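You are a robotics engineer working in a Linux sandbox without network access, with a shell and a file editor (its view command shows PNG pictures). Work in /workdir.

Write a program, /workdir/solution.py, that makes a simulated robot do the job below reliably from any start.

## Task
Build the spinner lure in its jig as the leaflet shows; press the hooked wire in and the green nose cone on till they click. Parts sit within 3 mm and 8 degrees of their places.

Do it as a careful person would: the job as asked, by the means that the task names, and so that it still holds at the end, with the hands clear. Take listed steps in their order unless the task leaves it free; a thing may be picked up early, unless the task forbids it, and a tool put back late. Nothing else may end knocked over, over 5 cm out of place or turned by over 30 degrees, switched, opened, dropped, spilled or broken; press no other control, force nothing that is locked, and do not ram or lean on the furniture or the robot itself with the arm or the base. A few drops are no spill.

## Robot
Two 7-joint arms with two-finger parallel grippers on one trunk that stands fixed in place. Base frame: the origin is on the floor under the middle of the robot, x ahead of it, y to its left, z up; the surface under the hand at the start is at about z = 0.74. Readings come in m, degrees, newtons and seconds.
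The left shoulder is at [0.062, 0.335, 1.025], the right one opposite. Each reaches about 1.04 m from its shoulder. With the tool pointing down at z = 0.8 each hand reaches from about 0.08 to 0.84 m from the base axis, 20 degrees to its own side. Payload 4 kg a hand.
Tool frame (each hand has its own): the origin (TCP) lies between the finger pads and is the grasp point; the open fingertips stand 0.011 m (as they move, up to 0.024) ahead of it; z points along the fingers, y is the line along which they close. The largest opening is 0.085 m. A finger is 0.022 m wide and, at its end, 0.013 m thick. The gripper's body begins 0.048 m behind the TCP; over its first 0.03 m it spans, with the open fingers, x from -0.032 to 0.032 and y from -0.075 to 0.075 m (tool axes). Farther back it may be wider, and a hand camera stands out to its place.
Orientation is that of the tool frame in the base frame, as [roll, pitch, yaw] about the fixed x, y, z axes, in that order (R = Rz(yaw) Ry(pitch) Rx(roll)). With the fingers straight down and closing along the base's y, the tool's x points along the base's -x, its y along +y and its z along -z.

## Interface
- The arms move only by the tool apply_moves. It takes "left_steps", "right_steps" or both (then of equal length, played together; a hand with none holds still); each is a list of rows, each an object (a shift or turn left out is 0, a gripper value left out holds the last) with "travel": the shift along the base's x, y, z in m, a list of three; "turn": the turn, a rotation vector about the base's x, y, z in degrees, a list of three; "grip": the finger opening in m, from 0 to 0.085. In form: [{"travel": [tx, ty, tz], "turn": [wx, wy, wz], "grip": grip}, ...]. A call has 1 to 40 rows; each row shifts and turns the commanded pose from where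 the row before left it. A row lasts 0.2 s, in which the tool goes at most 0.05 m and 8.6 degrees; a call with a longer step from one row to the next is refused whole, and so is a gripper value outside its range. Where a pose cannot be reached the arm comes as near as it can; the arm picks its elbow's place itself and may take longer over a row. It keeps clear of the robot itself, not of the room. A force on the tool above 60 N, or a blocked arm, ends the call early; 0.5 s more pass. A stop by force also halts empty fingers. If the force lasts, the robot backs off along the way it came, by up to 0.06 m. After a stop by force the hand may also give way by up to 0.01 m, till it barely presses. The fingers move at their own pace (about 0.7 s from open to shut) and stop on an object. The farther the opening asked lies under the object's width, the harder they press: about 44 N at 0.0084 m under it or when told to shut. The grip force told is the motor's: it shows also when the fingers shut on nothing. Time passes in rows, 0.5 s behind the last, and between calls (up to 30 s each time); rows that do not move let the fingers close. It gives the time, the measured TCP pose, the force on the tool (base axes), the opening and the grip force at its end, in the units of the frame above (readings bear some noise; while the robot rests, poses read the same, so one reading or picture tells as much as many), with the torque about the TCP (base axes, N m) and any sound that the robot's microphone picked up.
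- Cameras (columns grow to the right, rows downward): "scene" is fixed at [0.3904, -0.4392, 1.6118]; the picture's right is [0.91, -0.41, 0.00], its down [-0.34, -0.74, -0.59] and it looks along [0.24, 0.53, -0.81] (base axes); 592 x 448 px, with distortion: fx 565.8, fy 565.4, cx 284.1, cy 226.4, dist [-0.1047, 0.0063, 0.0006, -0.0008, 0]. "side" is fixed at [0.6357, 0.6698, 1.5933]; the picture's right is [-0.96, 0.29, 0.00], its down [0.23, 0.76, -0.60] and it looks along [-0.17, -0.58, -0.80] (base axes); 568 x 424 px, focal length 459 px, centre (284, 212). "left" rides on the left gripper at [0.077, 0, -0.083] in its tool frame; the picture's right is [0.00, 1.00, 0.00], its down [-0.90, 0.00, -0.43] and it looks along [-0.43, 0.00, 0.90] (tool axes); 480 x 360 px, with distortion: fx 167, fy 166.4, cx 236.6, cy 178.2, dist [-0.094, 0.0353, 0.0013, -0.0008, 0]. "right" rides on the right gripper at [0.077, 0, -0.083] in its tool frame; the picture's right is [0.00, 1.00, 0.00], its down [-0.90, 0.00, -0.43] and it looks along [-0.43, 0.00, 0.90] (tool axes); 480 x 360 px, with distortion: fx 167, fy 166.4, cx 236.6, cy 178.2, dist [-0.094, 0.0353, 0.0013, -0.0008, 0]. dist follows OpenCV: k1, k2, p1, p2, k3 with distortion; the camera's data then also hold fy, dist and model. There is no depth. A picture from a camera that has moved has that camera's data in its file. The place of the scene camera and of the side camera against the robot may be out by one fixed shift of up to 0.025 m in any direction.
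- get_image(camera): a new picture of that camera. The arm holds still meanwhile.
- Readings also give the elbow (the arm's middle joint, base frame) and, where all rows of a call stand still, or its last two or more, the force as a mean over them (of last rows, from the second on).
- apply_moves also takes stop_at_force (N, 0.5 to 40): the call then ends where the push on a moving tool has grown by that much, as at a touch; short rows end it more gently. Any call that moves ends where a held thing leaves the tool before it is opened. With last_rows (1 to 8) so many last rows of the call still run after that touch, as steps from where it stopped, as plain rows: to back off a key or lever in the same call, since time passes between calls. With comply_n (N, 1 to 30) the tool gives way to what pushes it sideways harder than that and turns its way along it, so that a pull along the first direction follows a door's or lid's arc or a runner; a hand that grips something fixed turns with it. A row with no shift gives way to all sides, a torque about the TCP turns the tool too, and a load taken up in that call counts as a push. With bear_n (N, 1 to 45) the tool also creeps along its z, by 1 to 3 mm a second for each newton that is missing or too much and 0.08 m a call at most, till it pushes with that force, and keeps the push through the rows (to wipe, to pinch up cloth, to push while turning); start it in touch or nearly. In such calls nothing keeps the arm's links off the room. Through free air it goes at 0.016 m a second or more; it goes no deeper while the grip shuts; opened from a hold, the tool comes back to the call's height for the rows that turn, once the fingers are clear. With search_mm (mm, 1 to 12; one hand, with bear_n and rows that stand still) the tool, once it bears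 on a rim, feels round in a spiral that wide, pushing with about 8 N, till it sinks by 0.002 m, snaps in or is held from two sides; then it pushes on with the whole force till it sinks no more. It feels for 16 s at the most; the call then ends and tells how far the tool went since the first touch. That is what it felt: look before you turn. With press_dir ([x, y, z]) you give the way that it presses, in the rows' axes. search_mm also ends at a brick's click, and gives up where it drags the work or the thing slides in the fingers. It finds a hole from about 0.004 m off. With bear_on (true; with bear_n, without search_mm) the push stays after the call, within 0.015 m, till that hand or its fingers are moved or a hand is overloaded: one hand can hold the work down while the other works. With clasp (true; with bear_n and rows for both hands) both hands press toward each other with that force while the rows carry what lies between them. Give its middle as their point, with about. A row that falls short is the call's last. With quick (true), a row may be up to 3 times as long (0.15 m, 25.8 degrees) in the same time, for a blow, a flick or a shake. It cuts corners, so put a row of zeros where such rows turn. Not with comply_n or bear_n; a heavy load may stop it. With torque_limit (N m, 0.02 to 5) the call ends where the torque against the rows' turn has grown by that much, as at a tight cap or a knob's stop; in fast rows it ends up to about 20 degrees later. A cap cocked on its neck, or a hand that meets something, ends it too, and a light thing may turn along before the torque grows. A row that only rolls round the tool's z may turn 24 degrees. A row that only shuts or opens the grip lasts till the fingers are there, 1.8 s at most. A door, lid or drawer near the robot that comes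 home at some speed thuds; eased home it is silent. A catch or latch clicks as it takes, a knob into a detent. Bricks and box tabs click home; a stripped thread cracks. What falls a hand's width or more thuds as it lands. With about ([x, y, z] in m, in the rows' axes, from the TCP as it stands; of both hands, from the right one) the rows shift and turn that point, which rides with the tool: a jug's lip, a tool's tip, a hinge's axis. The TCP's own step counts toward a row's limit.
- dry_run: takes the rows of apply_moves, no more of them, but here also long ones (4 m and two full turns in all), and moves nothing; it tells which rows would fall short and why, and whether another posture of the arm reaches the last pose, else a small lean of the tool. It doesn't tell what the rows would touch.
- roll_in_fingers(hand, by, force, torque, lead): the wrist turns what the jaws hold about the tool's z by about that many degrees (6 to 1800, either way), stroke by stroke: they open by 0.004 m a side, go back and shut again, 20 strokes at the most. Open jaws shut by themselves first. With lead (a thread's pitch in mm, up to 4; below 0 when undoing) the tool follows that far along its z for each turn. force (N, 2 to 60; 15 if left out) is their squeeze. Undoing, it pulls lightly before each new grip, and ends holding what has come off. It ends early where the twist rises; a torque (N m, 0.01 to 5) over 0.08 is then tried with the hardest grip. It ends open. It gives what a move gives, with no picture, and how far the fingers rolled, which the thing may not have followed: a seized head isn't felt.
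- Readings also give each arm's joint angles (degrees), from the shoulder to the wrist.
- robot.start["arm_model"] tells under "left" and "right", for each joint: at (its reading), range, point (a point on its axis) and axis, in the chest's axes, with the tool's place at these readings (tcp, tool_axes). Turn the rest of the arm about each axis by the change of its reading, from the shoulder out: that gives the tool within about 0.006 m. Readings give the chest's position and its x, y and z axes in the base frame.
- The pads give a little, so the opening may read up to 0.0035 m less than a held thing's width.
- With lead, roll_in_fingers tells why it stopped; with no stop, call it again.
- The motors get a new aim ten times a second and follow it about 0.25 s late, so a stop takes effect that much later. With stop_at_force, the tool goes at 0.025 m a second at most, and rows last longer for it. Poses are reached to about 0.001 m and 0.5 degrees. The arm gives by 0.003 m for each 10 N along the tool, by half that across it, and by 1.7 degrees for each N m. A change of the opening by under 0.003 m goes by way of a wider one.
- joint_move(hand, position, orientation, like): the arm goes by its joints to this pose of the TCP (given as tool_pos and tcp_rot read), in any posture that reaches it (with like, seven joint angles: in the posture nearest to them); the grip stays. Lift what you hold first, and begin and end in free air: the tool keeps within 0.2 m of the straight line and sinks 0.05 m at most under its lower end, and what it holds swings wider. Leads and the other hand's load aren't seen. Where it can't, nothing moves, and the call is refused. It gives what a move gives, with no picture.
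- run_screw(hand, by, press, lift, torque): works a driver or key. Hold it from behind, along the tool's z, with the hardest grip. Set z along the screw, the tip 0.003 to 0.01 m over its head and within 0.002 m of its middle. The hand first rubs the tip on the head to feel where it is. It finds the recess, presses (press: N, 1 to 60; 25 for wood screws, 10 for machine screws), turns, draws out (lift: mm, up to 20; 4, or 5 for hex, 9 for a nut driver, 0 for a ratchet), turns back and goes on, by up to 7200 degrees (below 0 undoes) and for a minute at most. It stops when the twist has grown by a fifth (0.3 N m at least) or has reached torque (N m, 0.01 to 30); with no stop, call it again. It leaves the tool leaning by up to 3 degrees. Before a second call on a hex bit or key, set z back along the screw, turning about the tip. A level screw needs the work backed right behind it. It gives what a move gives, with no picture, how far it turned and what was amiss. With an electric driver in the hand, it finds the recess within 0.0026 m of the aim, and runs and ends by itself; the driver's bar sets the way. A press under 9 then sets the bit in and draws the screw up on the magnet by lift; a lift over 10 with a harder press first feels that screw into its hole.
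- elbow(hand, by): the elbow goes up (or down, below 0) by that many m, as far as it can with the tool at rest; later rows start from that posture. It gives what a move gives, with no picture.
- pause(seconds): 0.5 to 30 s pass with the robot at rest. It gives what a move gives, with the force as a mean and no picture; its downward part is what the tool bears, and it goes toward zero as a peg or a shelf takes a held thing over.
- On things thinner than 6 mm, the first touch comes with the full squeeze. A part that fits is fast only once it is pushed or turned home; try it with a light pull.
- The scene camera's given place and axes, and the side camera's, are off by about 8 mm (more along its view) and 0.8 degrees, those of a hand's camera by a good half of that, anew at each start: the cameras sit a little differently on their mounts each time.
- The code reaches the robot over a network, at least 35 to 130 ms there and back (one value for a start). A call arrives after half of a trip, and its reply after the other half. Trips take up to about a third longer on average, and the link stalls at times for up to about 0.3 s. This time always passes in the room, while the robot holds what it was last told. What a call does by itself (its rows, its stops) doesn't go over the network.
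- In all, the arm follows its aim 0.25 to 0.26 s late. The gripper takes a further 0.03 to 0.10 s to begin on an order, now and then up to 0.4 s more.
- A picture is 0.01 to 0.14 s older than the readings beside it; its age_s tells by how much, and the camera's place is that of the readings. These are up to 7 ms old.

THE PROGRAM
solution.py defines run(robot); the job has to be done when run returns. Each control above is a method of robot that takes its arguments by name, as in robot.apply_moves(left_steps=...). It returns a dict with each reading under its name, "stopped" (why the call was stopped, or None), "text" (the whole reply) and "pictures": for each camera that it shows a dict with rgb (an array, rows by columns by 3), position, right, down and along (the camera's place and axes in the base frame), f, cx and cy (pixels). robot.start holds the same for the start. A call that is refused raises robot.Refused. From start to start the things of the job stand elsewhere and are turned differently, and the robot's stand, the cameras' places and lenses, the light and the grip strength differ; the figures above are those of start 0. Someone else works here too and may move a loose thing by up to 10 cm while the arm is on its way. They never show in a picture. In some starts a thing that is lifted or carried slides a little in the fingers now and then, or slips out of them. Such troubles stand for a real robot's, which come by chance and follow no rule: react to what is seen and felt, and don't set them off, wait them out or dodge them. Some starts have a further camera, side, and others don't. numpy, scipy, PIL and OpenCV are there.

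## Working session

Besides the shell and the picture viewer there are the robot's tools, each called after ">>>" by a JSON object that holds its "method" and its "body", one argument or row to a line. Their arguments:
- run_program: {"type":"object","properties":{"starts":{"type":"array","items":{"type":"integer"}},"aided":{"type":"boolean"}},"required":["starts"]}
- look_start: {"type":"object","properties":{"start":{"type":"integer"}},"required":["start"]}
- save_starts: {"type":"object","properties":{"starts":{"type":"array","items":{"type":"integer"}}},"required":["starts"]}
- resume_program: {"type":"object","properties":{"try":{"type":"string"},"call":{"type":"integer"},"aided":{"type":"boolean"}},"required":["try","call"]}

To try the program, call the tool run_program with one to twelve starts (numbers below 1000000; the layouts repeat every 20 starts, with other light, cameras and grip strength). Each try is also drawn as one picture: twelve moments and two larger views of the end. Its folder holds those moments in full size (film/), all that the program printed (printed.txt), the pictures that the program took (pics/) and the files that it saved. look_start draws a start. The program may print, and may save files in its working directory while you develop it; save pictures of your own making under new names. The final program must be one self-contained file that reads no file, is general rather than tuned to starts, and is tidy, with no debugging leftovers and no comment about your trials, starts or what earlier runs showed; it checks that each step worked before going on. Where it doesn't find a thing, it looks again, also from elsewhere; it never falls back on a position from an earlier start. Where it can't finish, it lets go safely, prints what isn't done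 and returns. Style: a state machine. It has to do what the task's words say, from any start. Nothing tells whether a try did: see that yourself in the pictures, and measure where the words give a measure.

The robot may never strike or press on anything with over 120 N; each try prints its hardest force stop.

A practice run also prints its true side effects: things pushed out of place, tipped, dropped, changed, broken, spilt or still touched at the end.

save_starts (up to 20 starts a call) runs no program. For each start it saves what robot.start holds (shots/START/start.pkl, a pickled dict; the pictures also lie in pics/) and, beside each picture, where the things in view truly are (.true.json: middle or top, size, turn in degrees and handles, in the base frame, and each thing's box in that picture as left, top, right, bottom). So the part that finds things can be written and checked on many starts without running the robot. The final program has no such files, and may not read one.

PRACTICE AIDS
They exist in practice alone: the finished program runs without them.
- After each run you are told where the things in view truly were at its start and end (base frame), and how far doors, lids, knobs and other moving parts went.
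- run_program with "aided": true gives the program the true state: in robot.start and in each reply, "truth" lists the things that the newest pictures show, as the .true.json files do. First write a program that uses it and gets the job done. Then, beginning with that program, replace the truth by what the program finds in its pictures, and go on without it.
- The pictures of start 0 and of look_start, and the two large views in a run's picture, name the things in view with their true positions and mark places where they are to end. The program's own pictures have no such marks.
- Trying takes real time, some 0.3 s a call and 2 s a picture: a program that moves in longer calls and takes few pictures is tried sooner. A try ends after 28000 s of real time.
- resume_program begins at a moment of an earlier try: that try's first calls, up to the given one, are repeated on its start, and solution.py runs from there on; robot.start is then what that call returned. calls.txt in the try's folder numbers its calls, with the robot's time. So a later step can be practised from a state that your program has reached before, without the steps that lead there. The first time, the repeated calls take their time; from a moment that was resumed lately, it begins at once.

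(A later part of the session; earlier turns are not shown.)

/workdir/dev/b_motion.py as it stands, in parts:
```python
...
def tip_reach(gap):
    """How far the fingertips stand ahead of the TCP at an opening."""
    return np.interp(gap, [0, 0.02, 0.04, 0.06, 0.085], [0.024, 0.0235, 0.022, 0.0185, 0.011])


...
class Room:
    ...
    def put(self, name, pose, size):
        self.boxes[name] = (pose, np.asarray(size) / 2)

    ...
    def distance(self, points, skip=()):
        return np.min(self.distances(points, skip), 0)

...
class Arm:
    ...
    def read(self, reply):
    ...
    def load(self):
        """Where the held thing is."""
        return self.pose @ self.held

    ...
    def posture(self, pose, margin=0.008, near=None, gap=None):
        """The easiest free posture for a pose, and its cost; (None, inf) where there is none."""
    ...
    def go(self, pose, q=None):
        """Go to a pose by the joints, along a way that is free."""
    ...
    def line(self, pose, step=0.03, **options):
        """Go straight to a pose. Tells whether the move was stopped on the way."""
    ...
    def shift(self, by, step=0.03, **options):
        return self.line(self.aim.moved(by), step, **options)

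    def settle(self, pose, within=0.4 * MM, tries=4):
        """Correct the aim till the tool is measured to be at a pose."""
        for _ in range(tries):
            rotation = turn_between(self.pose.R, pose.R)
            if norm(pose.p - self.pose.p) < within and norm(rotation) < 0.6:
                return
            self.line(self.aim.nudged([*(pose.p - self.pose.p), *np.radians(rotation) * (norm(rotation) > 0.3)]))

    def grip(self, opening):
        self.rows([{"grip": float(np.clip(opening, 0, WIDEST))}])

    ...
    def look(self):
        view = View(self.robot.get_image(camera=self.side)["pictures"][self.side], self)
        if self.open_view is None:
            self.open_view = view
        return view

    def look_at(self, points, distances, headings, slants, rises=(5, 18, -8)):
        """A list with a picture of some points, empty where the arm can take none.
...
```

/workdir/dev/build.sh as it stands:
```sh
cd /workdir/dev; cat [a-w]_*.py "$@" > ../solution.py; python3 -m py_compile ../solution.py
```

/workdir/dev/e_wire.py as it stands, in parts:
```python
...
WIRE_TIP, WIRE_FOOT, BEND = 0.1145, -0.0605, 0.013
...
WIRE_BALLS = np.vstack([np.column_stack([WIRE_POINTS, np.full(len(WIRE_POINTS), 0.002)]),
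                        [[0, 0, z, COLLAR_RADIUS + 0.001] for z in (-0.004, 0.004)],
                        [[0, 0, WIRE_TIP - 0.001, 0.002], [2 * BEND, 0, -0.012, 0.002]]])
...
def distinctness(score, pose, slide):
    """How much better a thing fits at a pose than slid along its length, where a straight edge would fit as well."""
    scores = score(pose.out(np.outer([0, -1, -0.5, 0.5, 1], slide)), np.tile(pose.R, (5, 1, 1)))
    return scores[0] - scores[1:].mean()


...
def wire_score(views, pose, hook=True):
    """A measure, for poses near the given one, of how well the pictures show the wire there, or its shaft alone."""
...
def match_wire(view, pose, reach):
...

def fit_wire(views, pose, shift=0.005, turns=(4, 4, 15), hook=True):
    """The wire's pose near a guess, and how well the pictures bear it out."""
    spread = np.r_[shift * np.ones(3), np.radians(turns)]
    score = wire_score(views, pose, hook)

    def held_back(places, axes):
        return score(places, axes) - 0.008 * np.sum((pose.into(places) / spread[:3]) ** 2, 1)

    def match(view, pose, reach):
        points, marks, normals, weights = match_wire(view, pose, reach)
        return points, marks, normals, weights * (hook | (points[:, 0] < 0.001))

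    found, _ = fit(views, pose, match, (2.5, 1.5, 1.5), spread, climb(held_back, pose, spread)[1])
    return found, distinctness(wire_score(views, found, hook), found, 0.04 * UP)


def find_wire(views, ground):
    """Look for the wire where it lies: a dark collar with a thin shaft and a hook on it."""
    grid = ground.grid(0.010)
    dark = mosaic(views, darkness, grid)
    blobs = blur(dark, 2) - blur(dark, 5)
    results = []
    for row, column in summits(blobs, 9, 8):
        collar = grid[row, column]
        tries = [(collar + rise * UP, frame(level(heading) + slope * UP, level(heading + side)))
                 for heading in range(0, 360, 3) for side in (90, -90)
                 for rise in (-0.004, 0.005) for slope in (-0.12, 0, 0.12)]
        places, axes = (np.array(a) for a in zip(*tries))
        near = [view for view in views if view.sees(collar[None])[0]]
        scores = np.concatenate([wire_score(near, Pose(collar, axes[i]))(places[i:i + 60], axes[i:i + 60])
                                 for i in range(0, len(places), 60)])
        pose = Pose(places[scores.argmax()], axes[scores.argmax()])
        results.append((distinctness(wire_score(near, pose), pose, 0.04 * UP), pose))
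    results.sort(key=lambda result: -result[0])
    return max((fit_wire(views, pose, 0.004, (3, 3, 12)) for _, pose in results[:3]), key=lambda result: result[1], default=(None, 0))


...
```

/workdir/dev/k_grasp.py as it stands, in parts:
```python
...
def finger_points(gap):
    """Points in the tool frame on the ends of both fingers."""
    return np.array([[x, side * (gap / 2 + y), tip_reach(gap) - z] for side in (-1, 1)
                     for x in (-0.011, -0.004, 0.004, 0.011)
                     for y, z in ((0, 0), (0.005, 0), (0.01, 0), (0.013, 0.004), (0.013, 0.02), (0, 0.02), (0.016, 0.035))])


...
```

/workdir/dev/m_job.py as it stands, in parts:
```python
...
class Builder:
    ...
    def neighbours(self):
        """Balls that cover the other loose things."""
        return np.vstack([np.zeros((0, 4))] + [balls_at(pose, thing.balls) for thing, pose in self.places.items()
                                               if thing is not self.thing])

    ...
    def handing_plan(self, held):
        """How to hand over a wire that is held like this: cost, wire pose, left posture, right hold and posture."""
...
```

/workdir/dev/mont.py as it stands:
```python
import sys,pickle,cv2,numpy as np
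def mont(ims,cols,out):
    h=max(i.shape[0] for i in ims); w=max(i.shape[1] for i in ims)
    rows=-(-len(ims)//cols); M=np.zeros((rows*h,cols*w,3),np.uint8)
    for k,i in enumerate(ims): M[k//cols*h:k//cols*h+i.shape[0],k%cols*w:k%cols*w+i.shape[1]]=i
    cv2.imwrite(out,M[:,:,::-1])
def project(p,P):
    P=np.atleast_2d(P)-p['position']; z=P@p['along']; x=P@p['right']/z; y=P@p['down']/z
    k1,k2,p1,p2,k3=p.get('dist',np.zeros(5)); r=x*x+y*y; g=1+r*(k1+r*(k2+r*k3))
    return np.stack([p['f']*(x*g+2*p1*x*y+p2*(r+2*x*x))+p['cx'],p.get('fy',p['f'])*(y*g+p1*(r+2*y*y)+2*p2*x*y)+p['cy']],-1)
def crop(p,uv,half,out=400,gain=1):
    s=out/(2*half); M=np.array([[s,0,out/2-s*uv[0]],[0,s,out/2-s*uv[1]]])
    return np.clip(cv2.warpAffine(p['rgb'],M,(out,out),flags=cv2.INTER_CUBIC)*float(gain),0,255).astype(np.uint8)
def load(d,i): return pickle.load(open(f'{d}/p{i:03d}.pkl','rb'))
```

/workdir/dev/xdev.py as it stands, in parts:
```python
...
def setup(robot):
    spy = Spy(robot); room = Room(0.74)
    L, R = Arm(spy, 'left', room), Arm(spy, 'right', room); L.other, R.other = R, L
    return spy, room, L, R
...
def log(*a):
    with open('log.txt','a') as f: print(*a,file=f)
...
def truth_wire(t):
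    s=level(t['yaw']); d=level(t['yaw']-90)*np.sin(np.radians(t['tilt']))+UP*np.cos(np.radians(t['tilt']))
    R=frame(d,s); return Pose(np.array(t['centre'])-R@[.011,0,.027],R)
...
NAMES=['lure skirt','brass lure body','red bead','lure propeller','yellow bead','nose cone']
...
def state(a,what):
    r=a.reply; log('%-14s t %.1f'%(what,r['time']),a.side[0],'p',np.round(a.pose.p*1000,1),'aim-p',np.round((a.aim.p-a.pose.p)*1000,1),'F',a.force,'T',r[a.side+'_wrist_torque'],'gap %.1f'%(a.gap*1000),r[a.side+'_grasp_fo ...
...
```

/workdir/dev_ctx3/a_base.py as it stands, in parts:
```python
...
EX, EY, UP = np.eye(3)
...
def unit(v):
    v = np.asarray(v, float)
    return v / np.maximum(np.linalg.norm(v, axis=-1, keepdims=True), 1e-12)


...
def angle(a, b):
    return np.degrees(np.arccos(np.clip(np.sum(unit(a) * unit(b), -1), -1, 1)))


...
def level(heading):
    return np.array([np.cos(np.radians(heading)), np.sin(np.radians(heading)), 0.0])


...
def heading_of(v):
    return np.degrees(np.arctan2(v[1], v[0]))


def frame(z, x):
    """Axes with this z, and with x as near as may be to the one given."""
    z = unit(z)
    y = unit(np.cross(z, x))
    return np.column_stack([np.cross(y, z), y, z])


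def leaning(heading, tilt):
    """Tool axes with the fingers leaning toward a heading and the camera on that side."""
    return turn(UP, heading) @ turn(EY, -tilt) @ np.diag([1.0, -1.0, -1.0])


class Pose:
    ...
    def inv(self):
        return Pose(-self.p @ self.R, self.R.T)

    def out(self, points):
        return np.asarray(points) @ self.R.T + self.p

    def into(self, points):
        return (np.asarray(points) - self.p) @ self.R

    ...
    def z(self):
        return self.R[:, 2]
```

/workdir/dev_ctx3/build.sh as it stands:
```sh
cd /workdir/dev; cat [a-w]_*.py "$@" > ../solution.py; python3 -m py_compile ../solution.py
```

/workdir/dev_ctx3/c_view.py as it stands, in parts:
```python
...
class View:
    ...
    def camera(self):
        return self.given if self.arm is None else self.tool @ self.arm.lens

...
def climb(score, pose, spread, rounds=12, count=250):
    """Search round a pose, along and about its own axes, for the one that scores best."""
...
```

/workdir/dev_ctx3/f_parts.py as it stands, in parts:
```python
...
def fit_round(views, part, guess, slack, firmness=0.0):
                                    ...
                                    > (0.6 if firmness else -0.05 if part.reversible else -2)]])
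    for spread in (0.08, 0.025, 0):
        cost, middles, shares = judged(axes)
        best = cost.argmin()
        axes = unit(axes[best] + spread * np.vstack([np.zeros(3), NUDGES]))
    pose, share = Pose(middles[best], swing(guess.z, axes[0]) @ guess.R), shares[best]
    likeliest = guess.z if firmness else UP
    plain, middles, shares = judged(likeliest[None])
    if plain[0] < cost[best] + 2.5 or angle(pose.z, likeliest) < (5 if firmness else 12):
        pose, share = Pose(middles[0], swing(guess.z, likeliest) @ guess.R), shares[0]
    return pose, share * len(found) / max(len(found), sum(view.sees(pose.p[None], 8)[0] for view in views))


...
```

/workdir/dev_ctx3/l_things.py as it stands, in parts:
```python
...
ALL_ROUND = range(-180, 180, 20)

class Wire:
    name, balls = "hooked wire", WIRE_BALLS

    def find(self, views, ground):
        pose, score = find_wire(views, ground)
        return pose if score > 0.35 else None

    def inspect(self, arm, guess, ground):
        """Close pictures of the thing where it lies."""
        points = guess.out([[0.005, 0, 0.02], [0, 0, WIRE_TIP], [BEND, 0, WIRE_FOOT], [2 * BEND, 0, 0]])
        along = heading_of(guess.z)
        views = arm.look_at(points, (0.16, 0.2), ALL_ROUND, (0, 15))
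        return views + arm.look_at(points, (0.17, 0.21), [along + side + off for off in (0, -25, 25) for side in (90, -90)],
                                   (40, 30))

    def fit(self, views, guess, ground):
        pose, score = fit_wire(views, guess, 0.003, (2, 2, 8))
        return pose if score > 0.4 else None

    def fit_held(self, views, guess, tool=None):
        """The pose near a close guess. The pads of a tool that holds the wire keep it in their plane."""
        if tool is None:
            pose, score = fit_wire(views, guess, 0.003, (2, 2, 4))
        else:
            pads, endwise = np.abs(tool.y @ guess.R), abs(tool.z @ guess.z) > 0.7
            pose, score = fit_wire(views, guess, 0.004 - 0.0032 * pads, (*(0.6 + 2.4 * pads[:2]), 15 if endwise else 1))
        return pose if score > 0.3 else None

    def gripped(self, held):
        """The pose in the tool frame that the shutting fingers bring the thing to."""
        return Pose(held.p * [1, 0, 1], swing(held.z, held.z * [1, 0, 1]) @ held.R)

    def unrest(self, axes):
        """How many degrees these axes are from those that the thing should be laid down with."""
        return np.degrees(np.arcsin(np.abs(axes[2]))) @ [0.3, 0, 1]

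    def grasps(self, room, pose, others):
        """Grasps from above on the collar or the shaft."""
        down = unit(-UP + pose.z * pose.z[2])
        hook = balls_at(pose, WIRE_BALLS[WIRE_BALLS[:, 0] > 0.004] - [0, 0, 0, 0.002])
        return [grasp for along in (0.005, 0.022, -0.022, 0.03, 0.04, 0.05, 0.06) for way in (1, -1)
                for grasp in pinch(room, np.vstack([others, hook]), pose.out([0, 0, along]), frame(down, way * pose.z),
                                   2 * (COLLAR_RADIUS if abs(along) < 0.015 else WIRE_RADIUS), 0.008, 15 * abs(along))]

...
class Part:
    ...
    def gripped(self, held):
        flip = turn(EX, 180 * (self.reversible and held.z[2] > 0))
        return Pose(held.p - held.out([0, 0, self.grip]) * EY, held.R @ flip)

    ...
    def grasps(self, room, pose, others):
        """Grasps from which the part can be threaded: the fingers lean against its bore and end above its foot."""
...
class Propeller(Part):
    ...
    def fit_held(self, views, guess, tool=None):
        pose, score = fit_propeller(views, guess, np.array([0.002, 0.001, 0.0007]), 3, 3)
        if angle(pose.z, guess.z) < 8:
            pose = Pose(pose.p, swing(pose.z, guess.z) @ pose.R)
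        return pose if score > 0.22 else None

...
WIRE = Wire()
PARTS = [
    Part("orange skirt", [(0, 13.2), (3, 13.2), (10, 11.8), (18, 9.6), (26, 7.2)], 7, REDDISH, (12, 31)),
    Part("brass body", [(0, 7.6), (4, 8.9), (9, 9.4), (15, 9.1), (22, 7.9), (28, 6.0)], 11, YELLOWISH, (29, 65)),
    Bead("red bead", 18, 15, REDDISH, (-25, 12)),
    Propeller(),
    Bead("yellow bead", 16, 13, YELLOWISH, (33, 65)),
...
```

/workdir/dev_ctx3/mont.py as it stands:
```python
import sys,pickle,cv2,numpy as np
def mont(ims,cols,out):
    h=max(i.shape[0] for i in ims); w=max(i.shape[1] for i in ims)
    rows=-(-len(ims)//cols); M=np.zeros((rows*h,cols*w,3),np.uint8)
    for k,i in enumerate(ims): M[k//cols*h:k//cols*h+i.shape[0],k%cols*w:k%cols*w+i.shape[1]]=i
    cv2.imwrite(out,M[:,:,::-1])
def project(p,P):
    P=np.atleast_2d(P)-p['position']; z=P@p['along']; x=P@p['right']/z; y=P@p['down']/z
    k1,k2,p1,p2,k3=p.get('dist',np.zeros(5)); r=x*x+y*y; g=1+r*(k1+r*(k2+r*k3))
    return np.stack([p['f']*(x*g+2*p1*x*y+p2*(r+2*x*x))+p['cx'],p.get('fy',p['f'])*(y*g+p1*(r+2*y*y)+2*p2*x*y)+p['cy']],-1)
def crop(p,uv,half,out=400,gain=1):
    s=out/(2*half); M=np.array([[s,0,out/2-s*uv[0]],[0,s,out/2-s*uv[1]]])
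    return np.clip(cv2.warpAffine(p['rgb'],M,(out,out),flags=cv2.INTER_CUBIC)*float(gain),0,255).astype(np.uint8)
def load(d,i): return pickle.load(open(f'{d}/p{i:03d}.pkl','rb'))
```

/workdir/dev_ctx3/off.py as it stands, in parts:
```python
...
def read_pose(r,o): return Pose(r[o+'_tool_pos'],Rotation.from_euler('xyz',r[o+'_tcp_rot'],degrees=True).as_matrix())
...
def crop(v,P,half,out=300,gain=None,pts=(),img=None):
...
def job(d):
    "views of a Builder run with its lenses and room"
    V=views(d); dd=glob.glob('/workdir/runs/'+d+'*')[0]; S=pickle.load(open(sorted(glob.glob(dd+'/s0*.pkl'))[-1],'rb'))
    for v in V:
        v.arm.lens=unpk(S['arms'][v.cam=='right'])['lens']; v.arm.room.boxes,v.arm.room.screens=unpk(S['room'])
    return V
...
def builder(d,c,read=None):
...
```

```bash
cd /workdir/dev; python3 - <<'EOF'
s=open('e_wire.py').read()
old=s[s.index("def fit_wire("):s.index("def find_wire")]
new='''def fit_wire(views, pose, shift, turns, hook=True, pivot=0.0):
    """The wire's pose near a guess, and how well the pictures bear it out. It turns about a pivot on its shaft."""
    spread = np.r_[shift * np.ones(3), np.radians(turns)]
    score, guess, collar = wire_score(views, pose, hook), pose @ Pose(pivot * UP), Pose(-pivot * UP)

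    def held_back(places, axes):
        return score(places + axes @ collar.p, axes) - 0.008 * np.sum((guess.into(places) / spread[:3]) ** 2, 1)

    def match(view, pose, reach):
        points, marks, normals, weights = match_wire(view, pose @ collar, reach)
        return collar.out(points), marks, normals, weights * (hook | (points[:, 0] < 0.001))

    found = fit(views, guess, match, (2.5, 1.5, 1.5), spread, climb(held_back, guess, spread)[1])[0] @ collar
    score = wire_score(views, found, hook)
    return found, distinctness(score, found, 0.04 * UP if hook else 0.02 * unit(EX + EY))


'''
s=s.replace(old,new)
s=s.replace('"""How much better a thing fits at a pose than slid along its length, where a straight edge would fit as well."""',
 '"""How much better a thing fits at a pose than slid to either side. A mere straight edge fits all along."""')
open('e_wire.py','w').write(s)

s=open('l_things.py').read()
old=s[s.index("class Wire:"):s.index("    def gripped(self, held):")]
new='''class Wire:
    name, balls = "hooked wire", WIRE_BALLS

    def find(self, views, ground):
        pose, score = find_wire(views, ground)
        return pose if score > 0.22 else None

    def inspect(self, arm, guess, ground):
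        """Close pictures of the thing where it lies."""
        points = guess.out([[0.005, 0, 0.02], [0, 0, WIRE_TIP], [BEND, 0, WIRE_FOOT], [2 * BEND, 0, 0]])
        crosswise = [heading_of(guess.z) + side + off for off in (0, -25, 25, -45, 45) for side in (90, -90)]
        return (arm.look_at(points, (0.17, 0.2), crosswise, (-38, -26), (15, 28))
                + arm.look_at(points, (0.16, 0.2), ALL_ROUND, (5, 15)))

    def fit(self, views, guess, ground):
        pose, score = fit_wire(views, guess, 0.003, (2, 2, 8))
        return pose if score > 0.28 else None

    def fit_held(self, views, guess, tool=None):
        """The pose near a close guess. The pads of a tool that holds the wire keep it in their plane."""
        if tool is None:
            pose, score = fit_wire(views, guess, 0.003, (2, 2, 4))
        else:
            pads, endwise = np.abs(tool.y @ guess.R), abs(tool.z @ guess.z) > 0.7
            pose, score = fit_wire(views, guess, 0.003 - 0.0022 * pads, (*(0.6 + 4 * pads[:2]), 15 if endwise else 0.1),
                                   endwise, guess.into(tool.out(0.012 * UP))[2])
        return pose if score > 0.1 else None

'''
s=s.replace(old,new)
old=s[s.index("    def inspect(self, arm, guess, ground):\n        views = arm.look_at(guess.p, (0.14, 0.17), ALL_ROUND, (38, 28))"):s.index("    def fit(self, views, guess, ground):\n        pose, share = fit_round")]
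new='''    def inspect(self, arm, guess, ground):
        views = arm.look_at(guess.p, (0.14, 0.16, 0.19), ALL_ROUND, (-40, -28), (12, 25))
        views += arm.look_at(guess.p, (0.14, 0.16, 0.19), ALL_ROUND, (0, 12), (32, 20, 5))
        pose = self.fit(views, guess, ground)
        if pose is not None and angle(pose.z, UP) > 12:
            ways = (0, 180) if abs(pose.z[2]) < 0.4 else (180 * (pose.z[2] < 0),)
            headings = [heading_of(pose.z) + way + off for off in (0, -30, 30, -60, 60) for way in ways]
            views += arm.look_at(pose.p, (0.14, 0.17), headings, (-42, -28), (12, 25))
        return views

'''
s=s.replace(old,new)
open('l_things.py','w').write(s)
s=open('f_parts.py').read()
s=s.replace("angle(pose.z, likeliest) < (5 if firmness else 12)","angle(pose.z, likeliest) < 12")
open('f_parts.py','w').write(s)
s=open('l_things.py').read()
s=s.replace("if angle(pose.z, guess.z) < 8:","if angle(pose.z, guess.z) < 11:")
open('l_things.py','w').write(s)
EOF
python3 - <<'EOF'
exec(open('off.py').read())
# analysis of hover fits in run 012: relative error of load vs shaft with different view subsets
for d in ('012_start20','012_start21','012_start22','012_start23'):
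    V=job(d)
    for part,n in zip(PARTS,NAMES):
        W=[v for v in V if v.tag=='thread:'+part.name]
        if not W: continue
        print(d,n,''.join(v.cam[0] for v in W),[ (int(heading_of(v.camera.z)),int(angle(v.camera.z,-UP))) for v in W if v.cam=='right'][:4])
EOF
grep -h -A12 "^thread" /workdir/runs/012_start20/log.txt | cut -c1-140 | head -70
```

```text
012_start20 lure skirt rrl [(115, 48), (63, 28)]
012_start20 brass lure body rrl [(116, 48), (63, 28)]
012_start20 red bead rrl [(115, 48), (63, 28)]
012_start20 lure propeller rl [(129, 28)]
012_start21 lure skirt rlrl [(128, 38), (129, 38)]
012_start21 brass lure body rl [(128, 38)]
012_start21 red bead rlrl [(128, 38), (128, 38)]
012_start21 lure propeller rrl [(118, 38), (131, 37)]
012_start23 lure skirt rrl [(116, 37), (63, 48)]
012_start23 brass lure body rrl [(115, 38), (63, 48)]
012_start23 red bead rrlrrl [(116, 37), (64, 48), (115, 38), (64, 47)]
012_start23 lure propeller rrl [(118, 28), (65, 48)]
thread:orange skirt c113 p24 t226 cpu30
  jig(2) [ 0.8 -0.2  0. ] 0.2
  shaft [0.5 0.3 0. ] dir 1.2 tilt 0.0 roll 0
  load(3) [-0.2  1.1 -0.2] tilt 6/2 moved [-2.6 -0.5  1. ] [-2.  6. -2.] gap 24.6
slide_down:orange skirt c131 p27 t254 cpu31
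    l stop  short 88.5 F [ 0.  -0.4 -0.9] load [ 510.3 -101.2  926.3] 
check:orange skirt c135 p27 t259 cpu31
  seated [-0.8 -1.  -1.4] tilt 0/0 [ 0.3 -0.2 -1.4]
  TRUE [0.511, -0.101, 0.837] 118.0 0 jig [0.51, -0.115] -90.0
next_thing:orange skirt c137 p29 t259 cpu31
locate:brass body c138 p29 t263 cpu31
  at [67.9 15.5  1.2] tilt 0/0 search
search:brass body c145 p31 t274 cpu32
--
thread:brass body c171 p38 t311 cpu36
  jig(2) [ 0.8 -0.2  0. ] 0.3
  shaft [0.6 0.6 0. ] dir 1.3 tilt 0.0 roll 0
  load(3) [-0.3  0.2  0.8] tilt 0/1 moved [ 0.4 -0.1 -0.1] [-0. -0. -0.] gap 18.9
slide_down:brass body c191 p41 t339 cpu36
check:brass body c195 p41 t347 cpu36
  seated [ 0.5 -0.9 -0.7] tilt 9/0 [ 1.4 -0.  -0.7]
  TRUE [0.51, -0.102, 0.864] -23.0 0 jig [0.51, -0.115] -90.0
next_thing:brass body c197 p43 t347 cpu36
locate:red bead c198 p43 t351 cpu36
    no view left [0.463 0.431 0.749] [-180, -160, -140]
  at [-0.  -1.1  0.5] tilt 0/180 pick
pick:red bead c202 p44 t357 cpu37
--
thread:red bead c217 p46 t380 cpu38
  jig(2) [ 0.9 -0.2  0. ] 0.2
  shaft [0.7 0.3 0. ] dir 1.2 tilt 0.0 roll 0
  load(3) [0.9 0.5 0.6] tilt 0/180 moved [ 0.2 -0.5 -0.3] [0. 0. 0.] gap 17.5
slide_down:red bead c234 p49 t406 cpu38
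check:red bead c238 p49 t412 cpu38
  seated [-0.3  0.2 -1. ] tilt 0/180 [ 0.1 -0.9 -0.5]
  TRUE [0.51, -0.102, 0.886] -134.0 180 jig [0.51, -0.115] -90.0
next_thing:red bead c240 p51 t412 cpu38
locate:propeller c241 p51 t417 cpu38
    no view left [0.577 0.427 0.747] [-180, -160, -140]
  at [-0.3  0.2  0. ] yaw 0 tilt 0/0 pick
pick:propeller c244 p52 t422 cpu39
--
thread:propeller c253 p54 t435 cpu40
    no view right [ 0.511 -0.102  0.931] [np.float64(217.93853598061642), np.float64(205.93853598061642), np.float64(229.93853598061642)]
  jig(1) [0.5 0.3 0. ] 0.1
  shaft [0.2 0.1 0. ] dir 1.1 tilt 0.0 roll 0
  load(2) [ 0.4 -0.   0. ] yaw 0 tilt 0/0 moved [-0.4 -0.1  1.3] [ 0.  0. -0.] gap 56.3
slide_down:propeller c270 p56 t465 cpu40
check:propeller c274 p56 t471 cpu40
  seated [ 0.1  0.5 -0.7] yaw -2 tilt 0/0 [-0.4 -0.1 -0.7]
  TRUE [0.51, -0.102, 0.9] -90.0 0 jig [0.51, -0.115] -90.0
next_thing:propeller c276 p58 t471 cpu41
locate:yellow bead c277 p58 t475 cpu41
    no view left [0.541 0.058 0.747] [-180, -160, -140]
  at [-0.3  0.6 -3.8] tilt 0/0 pick
```

```bash
cd /workdir/dev; python3 - <<'EOF'
exec(open('off.py').read())
ims=[]
V=job('012_start23')
for part,n in list(zip(PARTS,NAMES))[:4]:
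    W=[v for v in V if v.tag=='thread:'+part.name][:3]
    T=W[-1].truth; t=T['hooked wire']; R=frame(UP,level(t['yaw'])); P=Pose(np.array(t['centre'])-R@[.011,0,.027],R)
    for v in W: ims.append(crop(v,P.out([0,0,WIRE_TIP+.008]),.05,270))
mont(ims,6,'/workdir/v/a.png')
EOF
```

```text
(no output)
```

View /workdir/v/a.png

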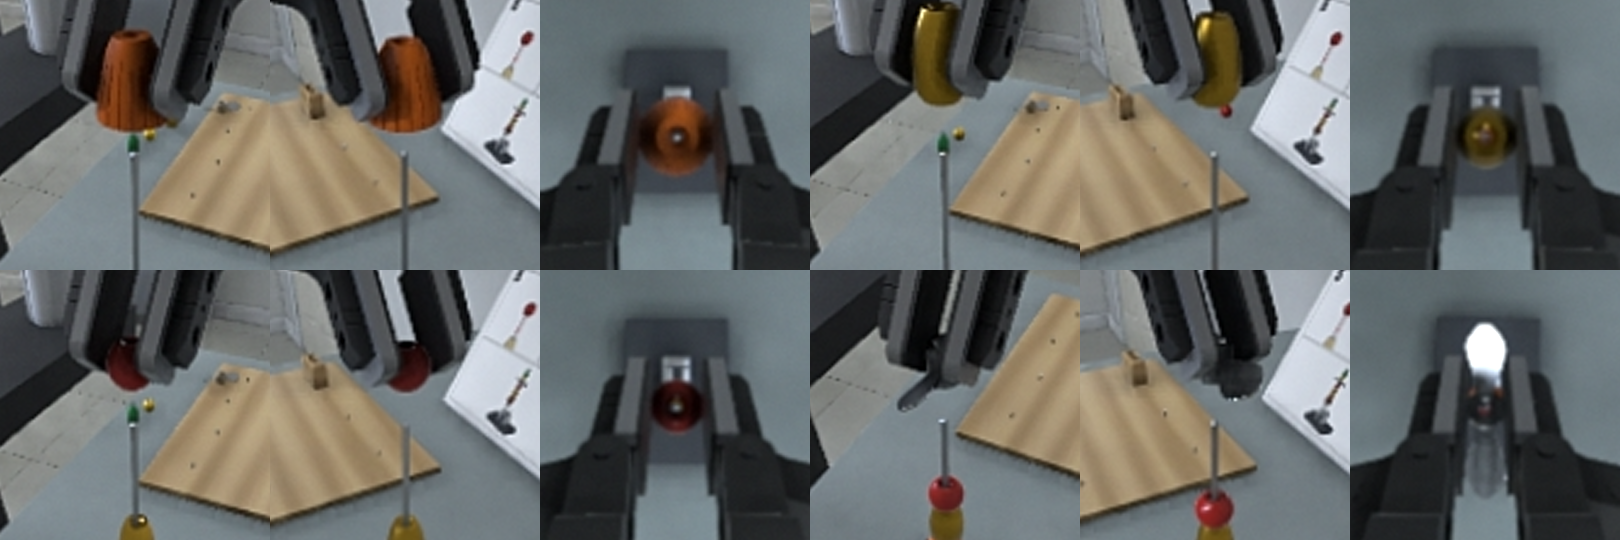

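```bash
cd /workdir/dev; sed -n 27,50p /workdir/runs/012_start24/log.txt | cut -c1-170; python3 - <<'EOF'
exec(open('off.py').read())
V=job('012_start24'); rd=[v for v in V if v.tag.startswith('locate')][5].read
b,T=builder('012_start24',77,rd)
P=b.places[WIRE]; print(P.p,P.z,P.x, b.board.into(P.out([[0,0,0],[0,0,.06],[0,0,WIRE_TIP]])))
for g in WIRE.grasps(b.room,P,b.neighbours()):
    h=g.pose.inv()@P; q,c=b.left.posture(g.above,.002,gap=g.opening)
    print('along %.0f depth %.1f open %.0f cost %.1f post %.1f'%(-1000*h.p@h.z,1000*(tip_reach(g.width)-h.p[2]),g.opening*1000,g.cost,c),'hand %.1f'%b.handing_plan(h)[0],'clr %.1f'%(1000*b.room.distance(g.pose.out(finger_points(g.opening)),('parts',)).min()))
EOF
```

```text
locate:hooked wire c88 p34 t202 cpu48
  at [ 0.5 -0.2  0.9] dir 0.5 tilt -1.5 roll 2 pick
pick:hooked wire c94 p36 t210 cpu49
  grasp cost 1.6 open 14/3 head 154 tilt 7 [-60.   -0.   19.9]
    l stop  short 2.0 F [-0.1 -1.1  0.6] load None 
  !! the left hand has no proper hold of the hooked wire
recover:hooked wire c106 p37 t226 cpu50
locate:hooked wire c110 p37 t232 cpu50
  at [ 0.4 -0.4  0.7] dir 0.8 tilt -1.4 roll 1 pick
pick:hooked wire c116 p39 t240 cpu50
  grasp cost 1.0 open 19/3 head 151 tilt 7 [-60.    0.   19.9]
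  !! the left hand has no proper hold of the hooked wire
recover:hooked wire c128 p40 t256 cpu51
locate:hooked wire c132 p40 t261 cpu51
  at [0.7 0.  1. ] dir 0.7 tilt -1.4 roll -2 pick
pick:hooked wire c138 p42 t269 cpu52
  grasp cost 0.8 open 19/3 head -29 tilt 6 [-22.    0.   20.3]
  load(1) [-1.3 -0.   0.6] dir 0.7 tilt -1.0 roll -2 moved [-1.6 -0.3  0. ] [ 0.  0. -0.] gap 3.2
hand_over:hooked wire c153 p44 t292 cpu53
  load(2) [ 0.1 -0.7  0.9] dir 2.2 tilt -1.0 roll -2 moved [0.2 0.2 0.8] [ 0. -0.  0.] gap 3.2
insert:hooked wire c171 p46 t322 cpu53
  !! the left arm's move was refused: it found no way there; nothing moved
recover:hooked wire c192 p47 t357 cpu57
  !! the left arm has no free way
[0.5495 0.3201 0.7481] [-0.8936  0.4303  0.128 ] [-0.4309 -0.9021  0.0239] [[ 0.1295  0.125  -0.0009]
 [ 0.0759  0.1508  0.0068]
 [ 0.0272  0.1742  0.0137]]
along -22 depth 2.8 open 19 cost 1.9 post 0.1 hand 0.3 clr 1.5
along -22 depth 2.8 open 19 cost 1.9 post 0.0 hand 0.3 clr 1.5
along 50 depth 2.4 open 14 cost 3.5 post 0.0 hand 0.1 clr 1.2
along 50 depth 2.4 open 14 cost 3.5 post 0.0 hand 0.1 clr 1.2
along 60 depth 4.0 open 14 cost 1.6 post 0.0 hand 0.1 clr 1.2
along 60 depth 4.0 open 14 cost 1.6 post 0.0 hand 0.1 clr 1.2
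```

```bash
cd /workdir/runs; sed -n 94,132p 012_start24/calls.txt | tr '\n' ';'; cd /workdir/dev; python3 - <<'EOF'
exec(open('off.py').read())
V=job('012_start24')
for i in range(32,44):
    v=V[i]; T=v.truth; print(i,v.tag[:8],v.read['time'],T['lure parts board']['centre'],T['lure parts board']['yaw'],T['hooked wire']['centre'],T['hooked wire']['yaw'],T['hooked wire']['tilt'])
ims=[crop(V[i],truth_wire(V[i].truth['hooked wire']).out([0,0,.06]),.06,400) for i in (33,36,39,42)]
mont(ims,4,'/workdir/v/a.png')
EOF
```

```text
94 209.8 s get_image;95 211.7 s apply_moves;96 213.0 s joint_move;97 216.2 s joint_move;98 217.2 s joint_move;99 217.4 s get_image;100 219.7 s apply_moves;101 220.5 s apply_moves;102 221.4 s apply_moves;103 222.3 s apply_moves;104 223.2 s apply_moves;105 225.1 s apply_moves;106 226.5 s apply_moves;107 227.9 s apply_moves;108 229.7 s apply_moves;109 231.5 s apply_moves;110 232.4 s joint_move;111 233.8 s apply_moves;112 236.2 s joint_move;113 236.3 s get_image;114 237.9 s joint_move;115 239.5 s joint_move;116 239.6 s get_image;117 241.5 s apply_moves;118 242.6 s joint_move;119 245.9 s joint_move;120 246.9 s joint_move;121 247.1 s get_image;122 249.4 s apply_moves;123 250.2 s apply_moves;124 251.1 s apply_moves;125 251.9 s apply_moves;126 252.7 s apply_moves;127 254.3 s apply_moves;128 255.5 s apply_moves;129 257.0 s apply_moves;130 258.8 s apply_moves;131 260.6 s apply_moves;132 261.4 s joint_move;32 locate:h 185.5 [0.42, 0.195, 0.761] -90.0 [0.52, 0.322, 0.751] -116.0 84
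33 pick:hoo 191.9 [0.42, 0.195, 0.761] -90.0 [0.52, 0.322, 0.751] -116.0 84
34 locate:h 206.2 [0.42, 0.195, 0.761] -90.0 [0.52, 0.322, 0.751] -116.0 84
35 locate:h 209.7 [0.42, 0.195, 0.761] -90.0 [0.52, 0.322, 0.751] -116.0 84
36 pick:hoo 217.2 [0.42, 0.195, 0.761] -90.0 [0.52, 0.322, 0.751] -116.0 84
37 locate:h 236.2 [0.425, 0.202, 0.761] -90.0 [0.524, 0.328, 0.751] -120.0 84
38 locate:h 239.5 [0.425, 0.202, 0.761] -90.0 [0.524, 0.328, 0.751] -120.0 84
39 pick:hoo 246.9 [0.425, 0.202, 0.761] -90.0 [0.524, 0.328, 0.751] -120.0 84
40 locate:h 265.3 [0.429, 0.209, 0.761] -90.0 [0.523, 0.323, 0.75] -120.0 85
41 locate:h 268.7 [0.429, 0.209, 0.761] -90.0 [0.523, 0.323, 0.75] -120.0 85
42 pick:hoo 282.7 [0.429, 0.209, 0.761] -90.0 [0.523, 0.323, 0.75] -120.0 85
43 pick:hoo 292.0 [0.429, 0.209, 0.761] -90.0 [0.523, 0.323, 0.801] -120.0 85
```

View /workdir/v/a.png

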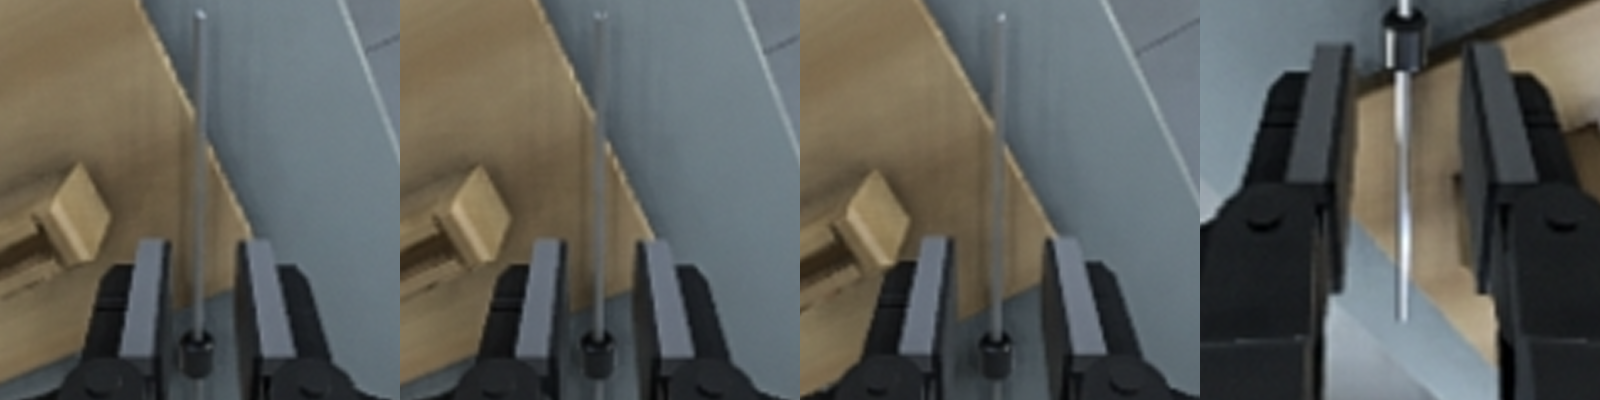

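```bash
cd /workdir/dev; cat > e8.py <<'EOF'
def run(robot):
    s=pickle.load(open('/workdir/runs/012_start24/start.pkl','rb')); r=robot.pause(seconds=.5); st=dict(s); st.update(r); robot.start=st
    spy,room,L,R=setup(robot)
    state(L,'begin'); log(np.round(L.pose.R,3)); log('finger low',L.pose.out(finger_points(L.gap))[:,2].min())
    L.look(); log(spy.truth['lure parts board'],spy.truth['hooked wire'])
    room.put('parts',Pose([.5,.1,.74]),[.7,.8,.09]); room.put('tall',Pose([.9,0,.74]),[.4,2,.6]); R.look()
    P=L.pose.out([0,0,.02])
    R.look_at(P,(.14,.17,.2),[150,165,135,120],(65,55),(15,25))
    for g in (.015,.011,.007,.003,0):
        L.grip(g); L.read(spy.pause(seconds=.5)); state(L,'grip'); R.look(); L.look(); log(spy.truth['lure parts board']['centre'],spy.truth['hooked wire']['centre'])
EOF
sh build.sh xdev.py e8.py
```

```text
(no output)
```

>>> {"method": "resume_program", "body": {
  "try": "012_start24",
  "call": 126,
  "aided": true
}}

```text
start 24: the program ran to its end; ended at 266 s after 23 calls; force stops 0; side effects: none; picture: runs/013_start24/film.png
truly, at the start (base frame, m): lure skirt middle [0.568, 0.236, 0.753], turned -2.0 degrees; brass lure body middle [0.364, 0.116, 0.763], turned -128.0 degrees; red bead middle [0.426, 0.162, 0.756], turned 111.0 degrees; lure propeller middle [0.27, 0.312, 0.747], turned 83.0 degrees; yellow bead middle [0.492, 0.082, 0.755], turned -22.0 degrees; hooked wire middle [0.52, 0.322, 0.751], turned -116.0 degrees; nose cone middle [0.62, 0.093, 0.754], turned 43.0 degrees; lure parts board middle [0.42, 0.195, 0.761], turned -90.0 degrees; lure jig middle [0.41, -0.165, 0.766], turned -90.0 degrees
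truly, at the end (base frame, m): lure skirt middle [0.568, 0.236, 0.753], turned -2.0 degrees; brass lure body middle [0.368, 0.124, 0.763], turned -128.0 degrees; red bead middle [0.43, 0.169, 0.756], turned 111.0 degrees; lure propeller middle [0.27, 0.312, 0.747], turned 83.0 degrees; yellow bead middle [0.496, 0.089, 0.755], turned -22.0 degrees; hooked wire middle [0.521, 0.321, 0.751], turned -115.0 degrees; nose cone middle [0.62, 0.093, 0.754], turned 43.0 degrees; lure parts board middle [0.424, 0.202, 0.761], turned -90.0 degrees; blue beaded hook middle [0.412, -0.476, 0.756], turned -96.0 degrees; yellow beaded hook middle [0.327, -0.458, 0.756], turned -82.0 degrees; red beaded hook middle [0.509, -0.462, 0.756], turned -76.0 degrees; yellow rig braid middle [0.34, -0.563, 0.75]; blue rig braid middle [0.42, -0.578, 0.75]; rig parts board middle [0.42, -0.575, 0.747], turned -90.0 degrees; yellow lead weight middle [0.346, -0.647, 0.757], turned -104.0 degrees; lure jig middle [0.41, -0.165, 0.766], turned -90.0 degrees
```

```bash
cd /workdir/dev; cut -c1-260 /workdir/runs/013_start24/log.txt; python3 - <<'EOF'
exec(open('off.py').read())
V=views('013_start24'); P=read_pose(V[0].read,'left').out([0,0,.02])
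R=[v for v in V if v.cam=='right']
mont([crop(v,P,.045,400) for v in [R[1],R[2],R[4],R[-1]]],4,'/workdir/v/a.png')
EOF
```

```text
begin          t 251.9 l p [502.8 351.8 787.7] aim-p [0. 0. 0.] F [-0.5 -0.2  0.6] T [0.03, -0.02, 0.02] gap 18.8 0.0  {'arm_model': {'left': {'at': [-35.62, 27.18, -65.73, 88.42, 24.96, 80.59, 148.16], 'range': [[-175.0, 175.0], [-126.0, 126.0], [-175.0, 175.
[[-0.864  0.491 -0.112]
 [ 0.487  0.871  0.063]
 [ 0.129  0.    -0.992]]
finger low 0.7629492259867726
{'name': 'lure parts board', 'centre': [0.424, 0.202, 0.761], 'size': [0.32, 0.22, 0.043], 'yaw': -90.0, 'tilt': 0, 'foot_top_z': [0.74, 0.783]} {'name': 'hooked wire', 'centre': [0.521, 0.321, 0.751], 'size': [0.034, 0.012, 0.175], 'yaw': -115.0, 'tilt': 84, 
grip           t 254.6 l p [502.8 351.7 787.7] aim-p [0.  0.1 0. ] F [-0.5  0.3 -0.2] T [-0.02, 0.0, 0.02] gap 14.9 0.1  
[0.424, 0.202, 0.761] [0.521, 0.321, 0.751]
grip           t 257.4 l p [502.8 351.8 787.7] aim-p [0. 0. 0.] F [-0.2  0.5 -0.2] T [-0.01, 0.0, -0.02] gap 10.6 0.0  
[0.424, 0.202, 0.761] [0.521, 0.321, 0.751]
grip           t 260.0 l p [502.8 351.8 787.7] aim-p [0. 0. 0.] F [-0.6 -0.5  1.1] T [-0.01, 0.01, 0.01] gap 7.2 0.0  
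[0.424, 0.202, 0.761] [0.521, 0.321, 0.751]
grip           t 262.6 l p [502.8 351.8 787.7] aim-p [0. 0. 0.] F [ 0.2  0.2 -0.1] T [-0.01, -0.01, 0.02] gap 2.8 0.1  
[0.424, 0.202, 0.761] [0.521, 0.321, 0.751]
grip           t 265.2 l p [502.8 351.8 787.7] aim-p [0. 0. 0.] F [ 0.3 -0.1 -0.1] T [0.0, 0.03, 0.0] gap 0.0 21.5  
[0.424, 0.202, 0.761] [0.521, 0.321, 0.751]
```

View /workdir/v/a.png

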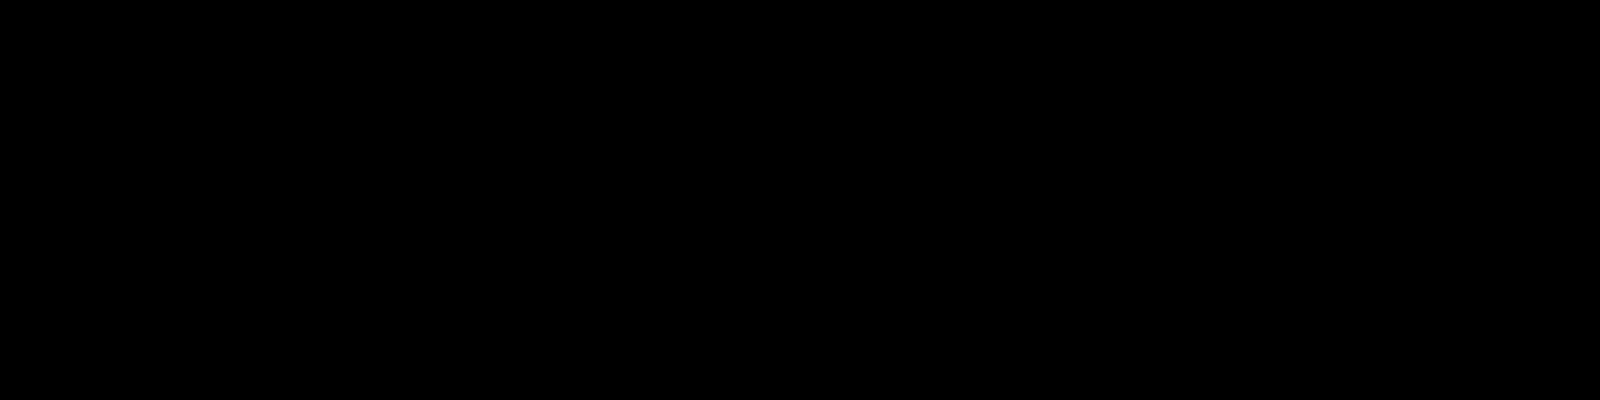

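```bash
cd /workdir/dev; cat > e8.py <<'EOF'
def run(robot):
    s=pickle.load(open('/workdir/runs/012_start24/start.pkl','rb')); r=robot.pause(seconds=.5); st=dict(s); st.update(r); robot.start=st
    spy,room,L,R=setup(robot)
    def st(w): log(w,'low %.1f'%(1000*L.pose.out(finger_points(L.gap))[:,2].min()),np.round(L.pose.p*1000,1),L.force,L.reply['left_wrist_torque'],'gap %.1f'%(1000*L.gap),L.reply['left_grasp_force'])
    L.shift(-.008*UP)
    for k in range(6):
        L.shift(-.001*UP); L.read(spy.pause(seconds=.5)); st('down')
        if L.force[2]>3: break
    L.look()
    for g in (.015,.011,.007,.003,0):
        L.grip(g); L.read(spy.pause(seconds=.5)); st('grip'); L.look(); log(spy.truth['lure parts board']['centre'],spy.truth['hooked wire']['centre'])
EOF
sh build.sh xdev.py e8.py
```

```text
(no output)
```

>>> {"method": "resume_program", "body": {
  "try": "012_start24",
  "call": 126,
  "aided": true
}}

```text
start 24: the program ran to its end; ended at 276 s after 30 calls; force stops 0; side effects: lure board is still touched; lure wire is still touched; picture: runs/014_start24/film.png
truly, at the start (base frame, m): lure skirt middle [0.568, 0.236, 0.753], turned -2.0 degrees; brass lure body middle [0.364, 0.116, 0.763], turned -128.0 degrees; red bead middle [0.426, 0.162, 0.756], turned 111.0 degrees; lure propeller middle [0.27, 0.312, 0.747], turned 83.0 degrees; yellow bead middle [0.492, 0.082, 0.755], turned -22.0 degrees; hooked wire middle [0.52, 0.322, 0.751], turned -116.0 degrees; nose cone middle [0.62, 0.093, 0.754], turned 43.0 degrees; lure parts board middle [0.42, 0.195, 0.761], turned -90.0 degrees; lure jig middle [0.41, -0.165, 0.766], turned -90.0 degrees
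truly, at the end (base frame, m): lure skirt middle [0.568, 0.236, 0.753], turned -2.0 degrees; brass lure body middle [0.374, 0.134, 0.763], turned -128.0 degrees; red bead middle [0.436, 0.178, 0.756], turned 111.0 degrees; lure propeller middle [0.27, 0.312, 0.747], turned 83.0 degrees; yellow bead middle [0.501, 0.098, 0.755], turned -22.0 degrees; hooked wire middle [0.525, 0.326, 0.751], turned -121.0 degrees; nose cone middle [0.62, 0.093, 0.754], turned 43.0 degrees; lure parts board middle [0.43, 0.211, 0.761], turned -90.0 degrees; blue beaded hook middle [0.412, -0.476, 0.756], turned -96.0 degrees; yellow beaded hook middle [0.327, -0.458, 0.756], turned -82.0 degrees; red beaded hook middle [0.509, -0.462, 0.756], turned -76.0 degrees; yellow rig braid middle [0.34, -0.563, 0.75]; blue rig braid middle [0.42, -0.578, 0.75]; rig parts board middle [0.42, -0.575, 0.747], turned -90.0 degrees; yellow lead weight middle [0.346, -0.647, 0.757], turned -104.0 degrees; lure jig middle [0.41, -0.165, 0.766], turned -90.0 degrees
```

```bash
cd /workdir/dev; cut -c1-200 /workdir/runs/014_start24/log.txt; python3 - <<'EOF'
exec(open('off.py').read())
V=views('014_start24'); P=read_pose(V[0].read,'left').out([0,0,.02])
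mont([crop(v,P,.045,400) for v in [V[0],V[1],V[3],V[-1]]],4,'/workdir/v/a.png')
EOF
```

```text
down low 754.1 [502.8 351.9 778.9] [-0.1  0.4 -0.6] [0.01, 0.02, 0.01] gap 18.8 0.0
down low 753.3 [503.9 351.4 778.1] [-0.2 -0.1 -0.4] [0.03, 0.01, 0.0] gap 18.8 0.1
down low 752.1 [503.6 351.5 776.9] [ 0.  -0.2  0.2] [-0.02, 0.01, -0.02] gap 18.8 0.1
down low 751.2 [503.7 351.4 776. ] [ 0.   0.7 -0.2] [0.0, -0.04, -0.02] gap 18.8 0.0
down low 750.2 [503.1 351.7 775. ] [ 0.3 -1.1  0.5] [-0.05, -0.02, 0.03] gap 18.8 0.2
down low 750.1 [503.2 351.7 774.9] [1.  0.  2.8] [-0.11, 0.07, -0.01] gap 18.8 0.3
grip low 750.6 [502.6 350.2 775.6] [ 0.  -0.6  5.4] [-0.13, 0.12, -0.01] gap 15.5 1.9
[0.424, 0.202, 0.761] [0.521, 0.322, 0.751]
grip low 750.9 [502.4 349.5 775.9] [-1.  -2.1  4.9] [-0.16, 0.1, -0.02] gap 12.7 2.1
[0.424, 0.202, 0.761] [0.523, 0.325, 0.751]
grip low 751.7 [502.8 350.1 776.9] [-2.  -0.8  6.7] [-0.2, 0.14, -0.06] gap 7.7 2.9
[0.426, 0.206, 0.761] [0.525, 0.327, 0.751]
grip low 753.0 [504.  350.3 778.2] [ 0.2 -1.9  8.6] [-0.31, 0.14, 0.05] gap 2.1 20.5
[0.43, 0.211, 0.761] [0.525, 0.326, 0.751]
grip low 753.0 [504.  350.3 778.2] [-0.3 -1.3  8.4] [-0.26, 0.15, -0.01] gap 2.1 20.3
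[0.43, 0.211, 0.761] [0.525, 0.326, 0.751]
```

View /workdir/v/a.png

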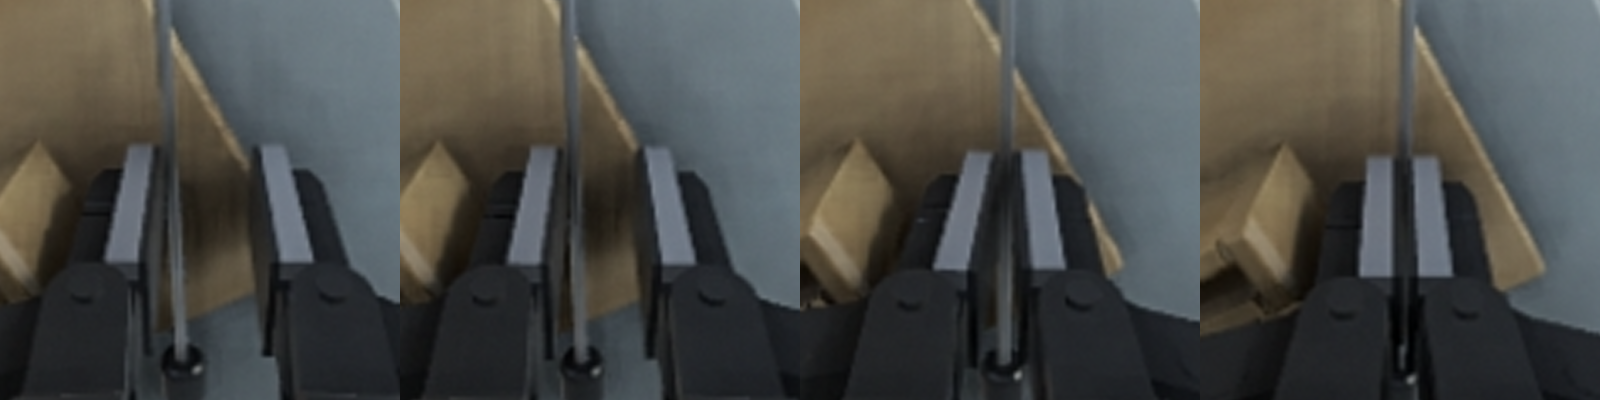

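```bash
cd /workdir/dev; cat > e8.py <<'EOF'
def run(robot):
    spy,room,L,R=setup(robot)
    room.put('parts',Pose([.5,.1,.74]),[.7,.8,.06]); room.put('tall',Pose([.9,0,.74]),[.4,2,.6])
    L.look(); R.look(); J=np.array(spy.truth['lure jig']['centre'])
    a=R; spot=np.array([J[0]+.0,J[1]-.14,.74])
    for tilt,gaps in ((0,(0,.004,.012,.02,.03,.045,.065)),(38,(.012,.028,.06))):
        axes=leaning(0,tilt); a.grip(gaps[0]); a.go(Pose(spot+.085*UP,axes))
        for g in gaps:
            a.grip(g); low=(finger_points(g)@axes.T)[:,2].min()
            P=Pose(spot+(-low+.003)*UP,axes); a.line(P,.01); a.settle(P); out=[]
            for k in range(14):
                a.shift(-.0005*UP); a.read(spy.pause(seconds=.5)); out.append((1000*(a.pose.out(finger_points(a.gap))[:,2].min()-.74),a.force[2]))
                if a.force[2]>4: break
            log(tilt,'gap %.1f'%(1000*a.gap),' '.join('%.1f:%.1f'%o for o in out[-6:]))
            a.shift(.012*UP)
        a.shift(.06*UP)
EOF
sh build.sh xdev.py e8.py
```

```text
(no output)
```

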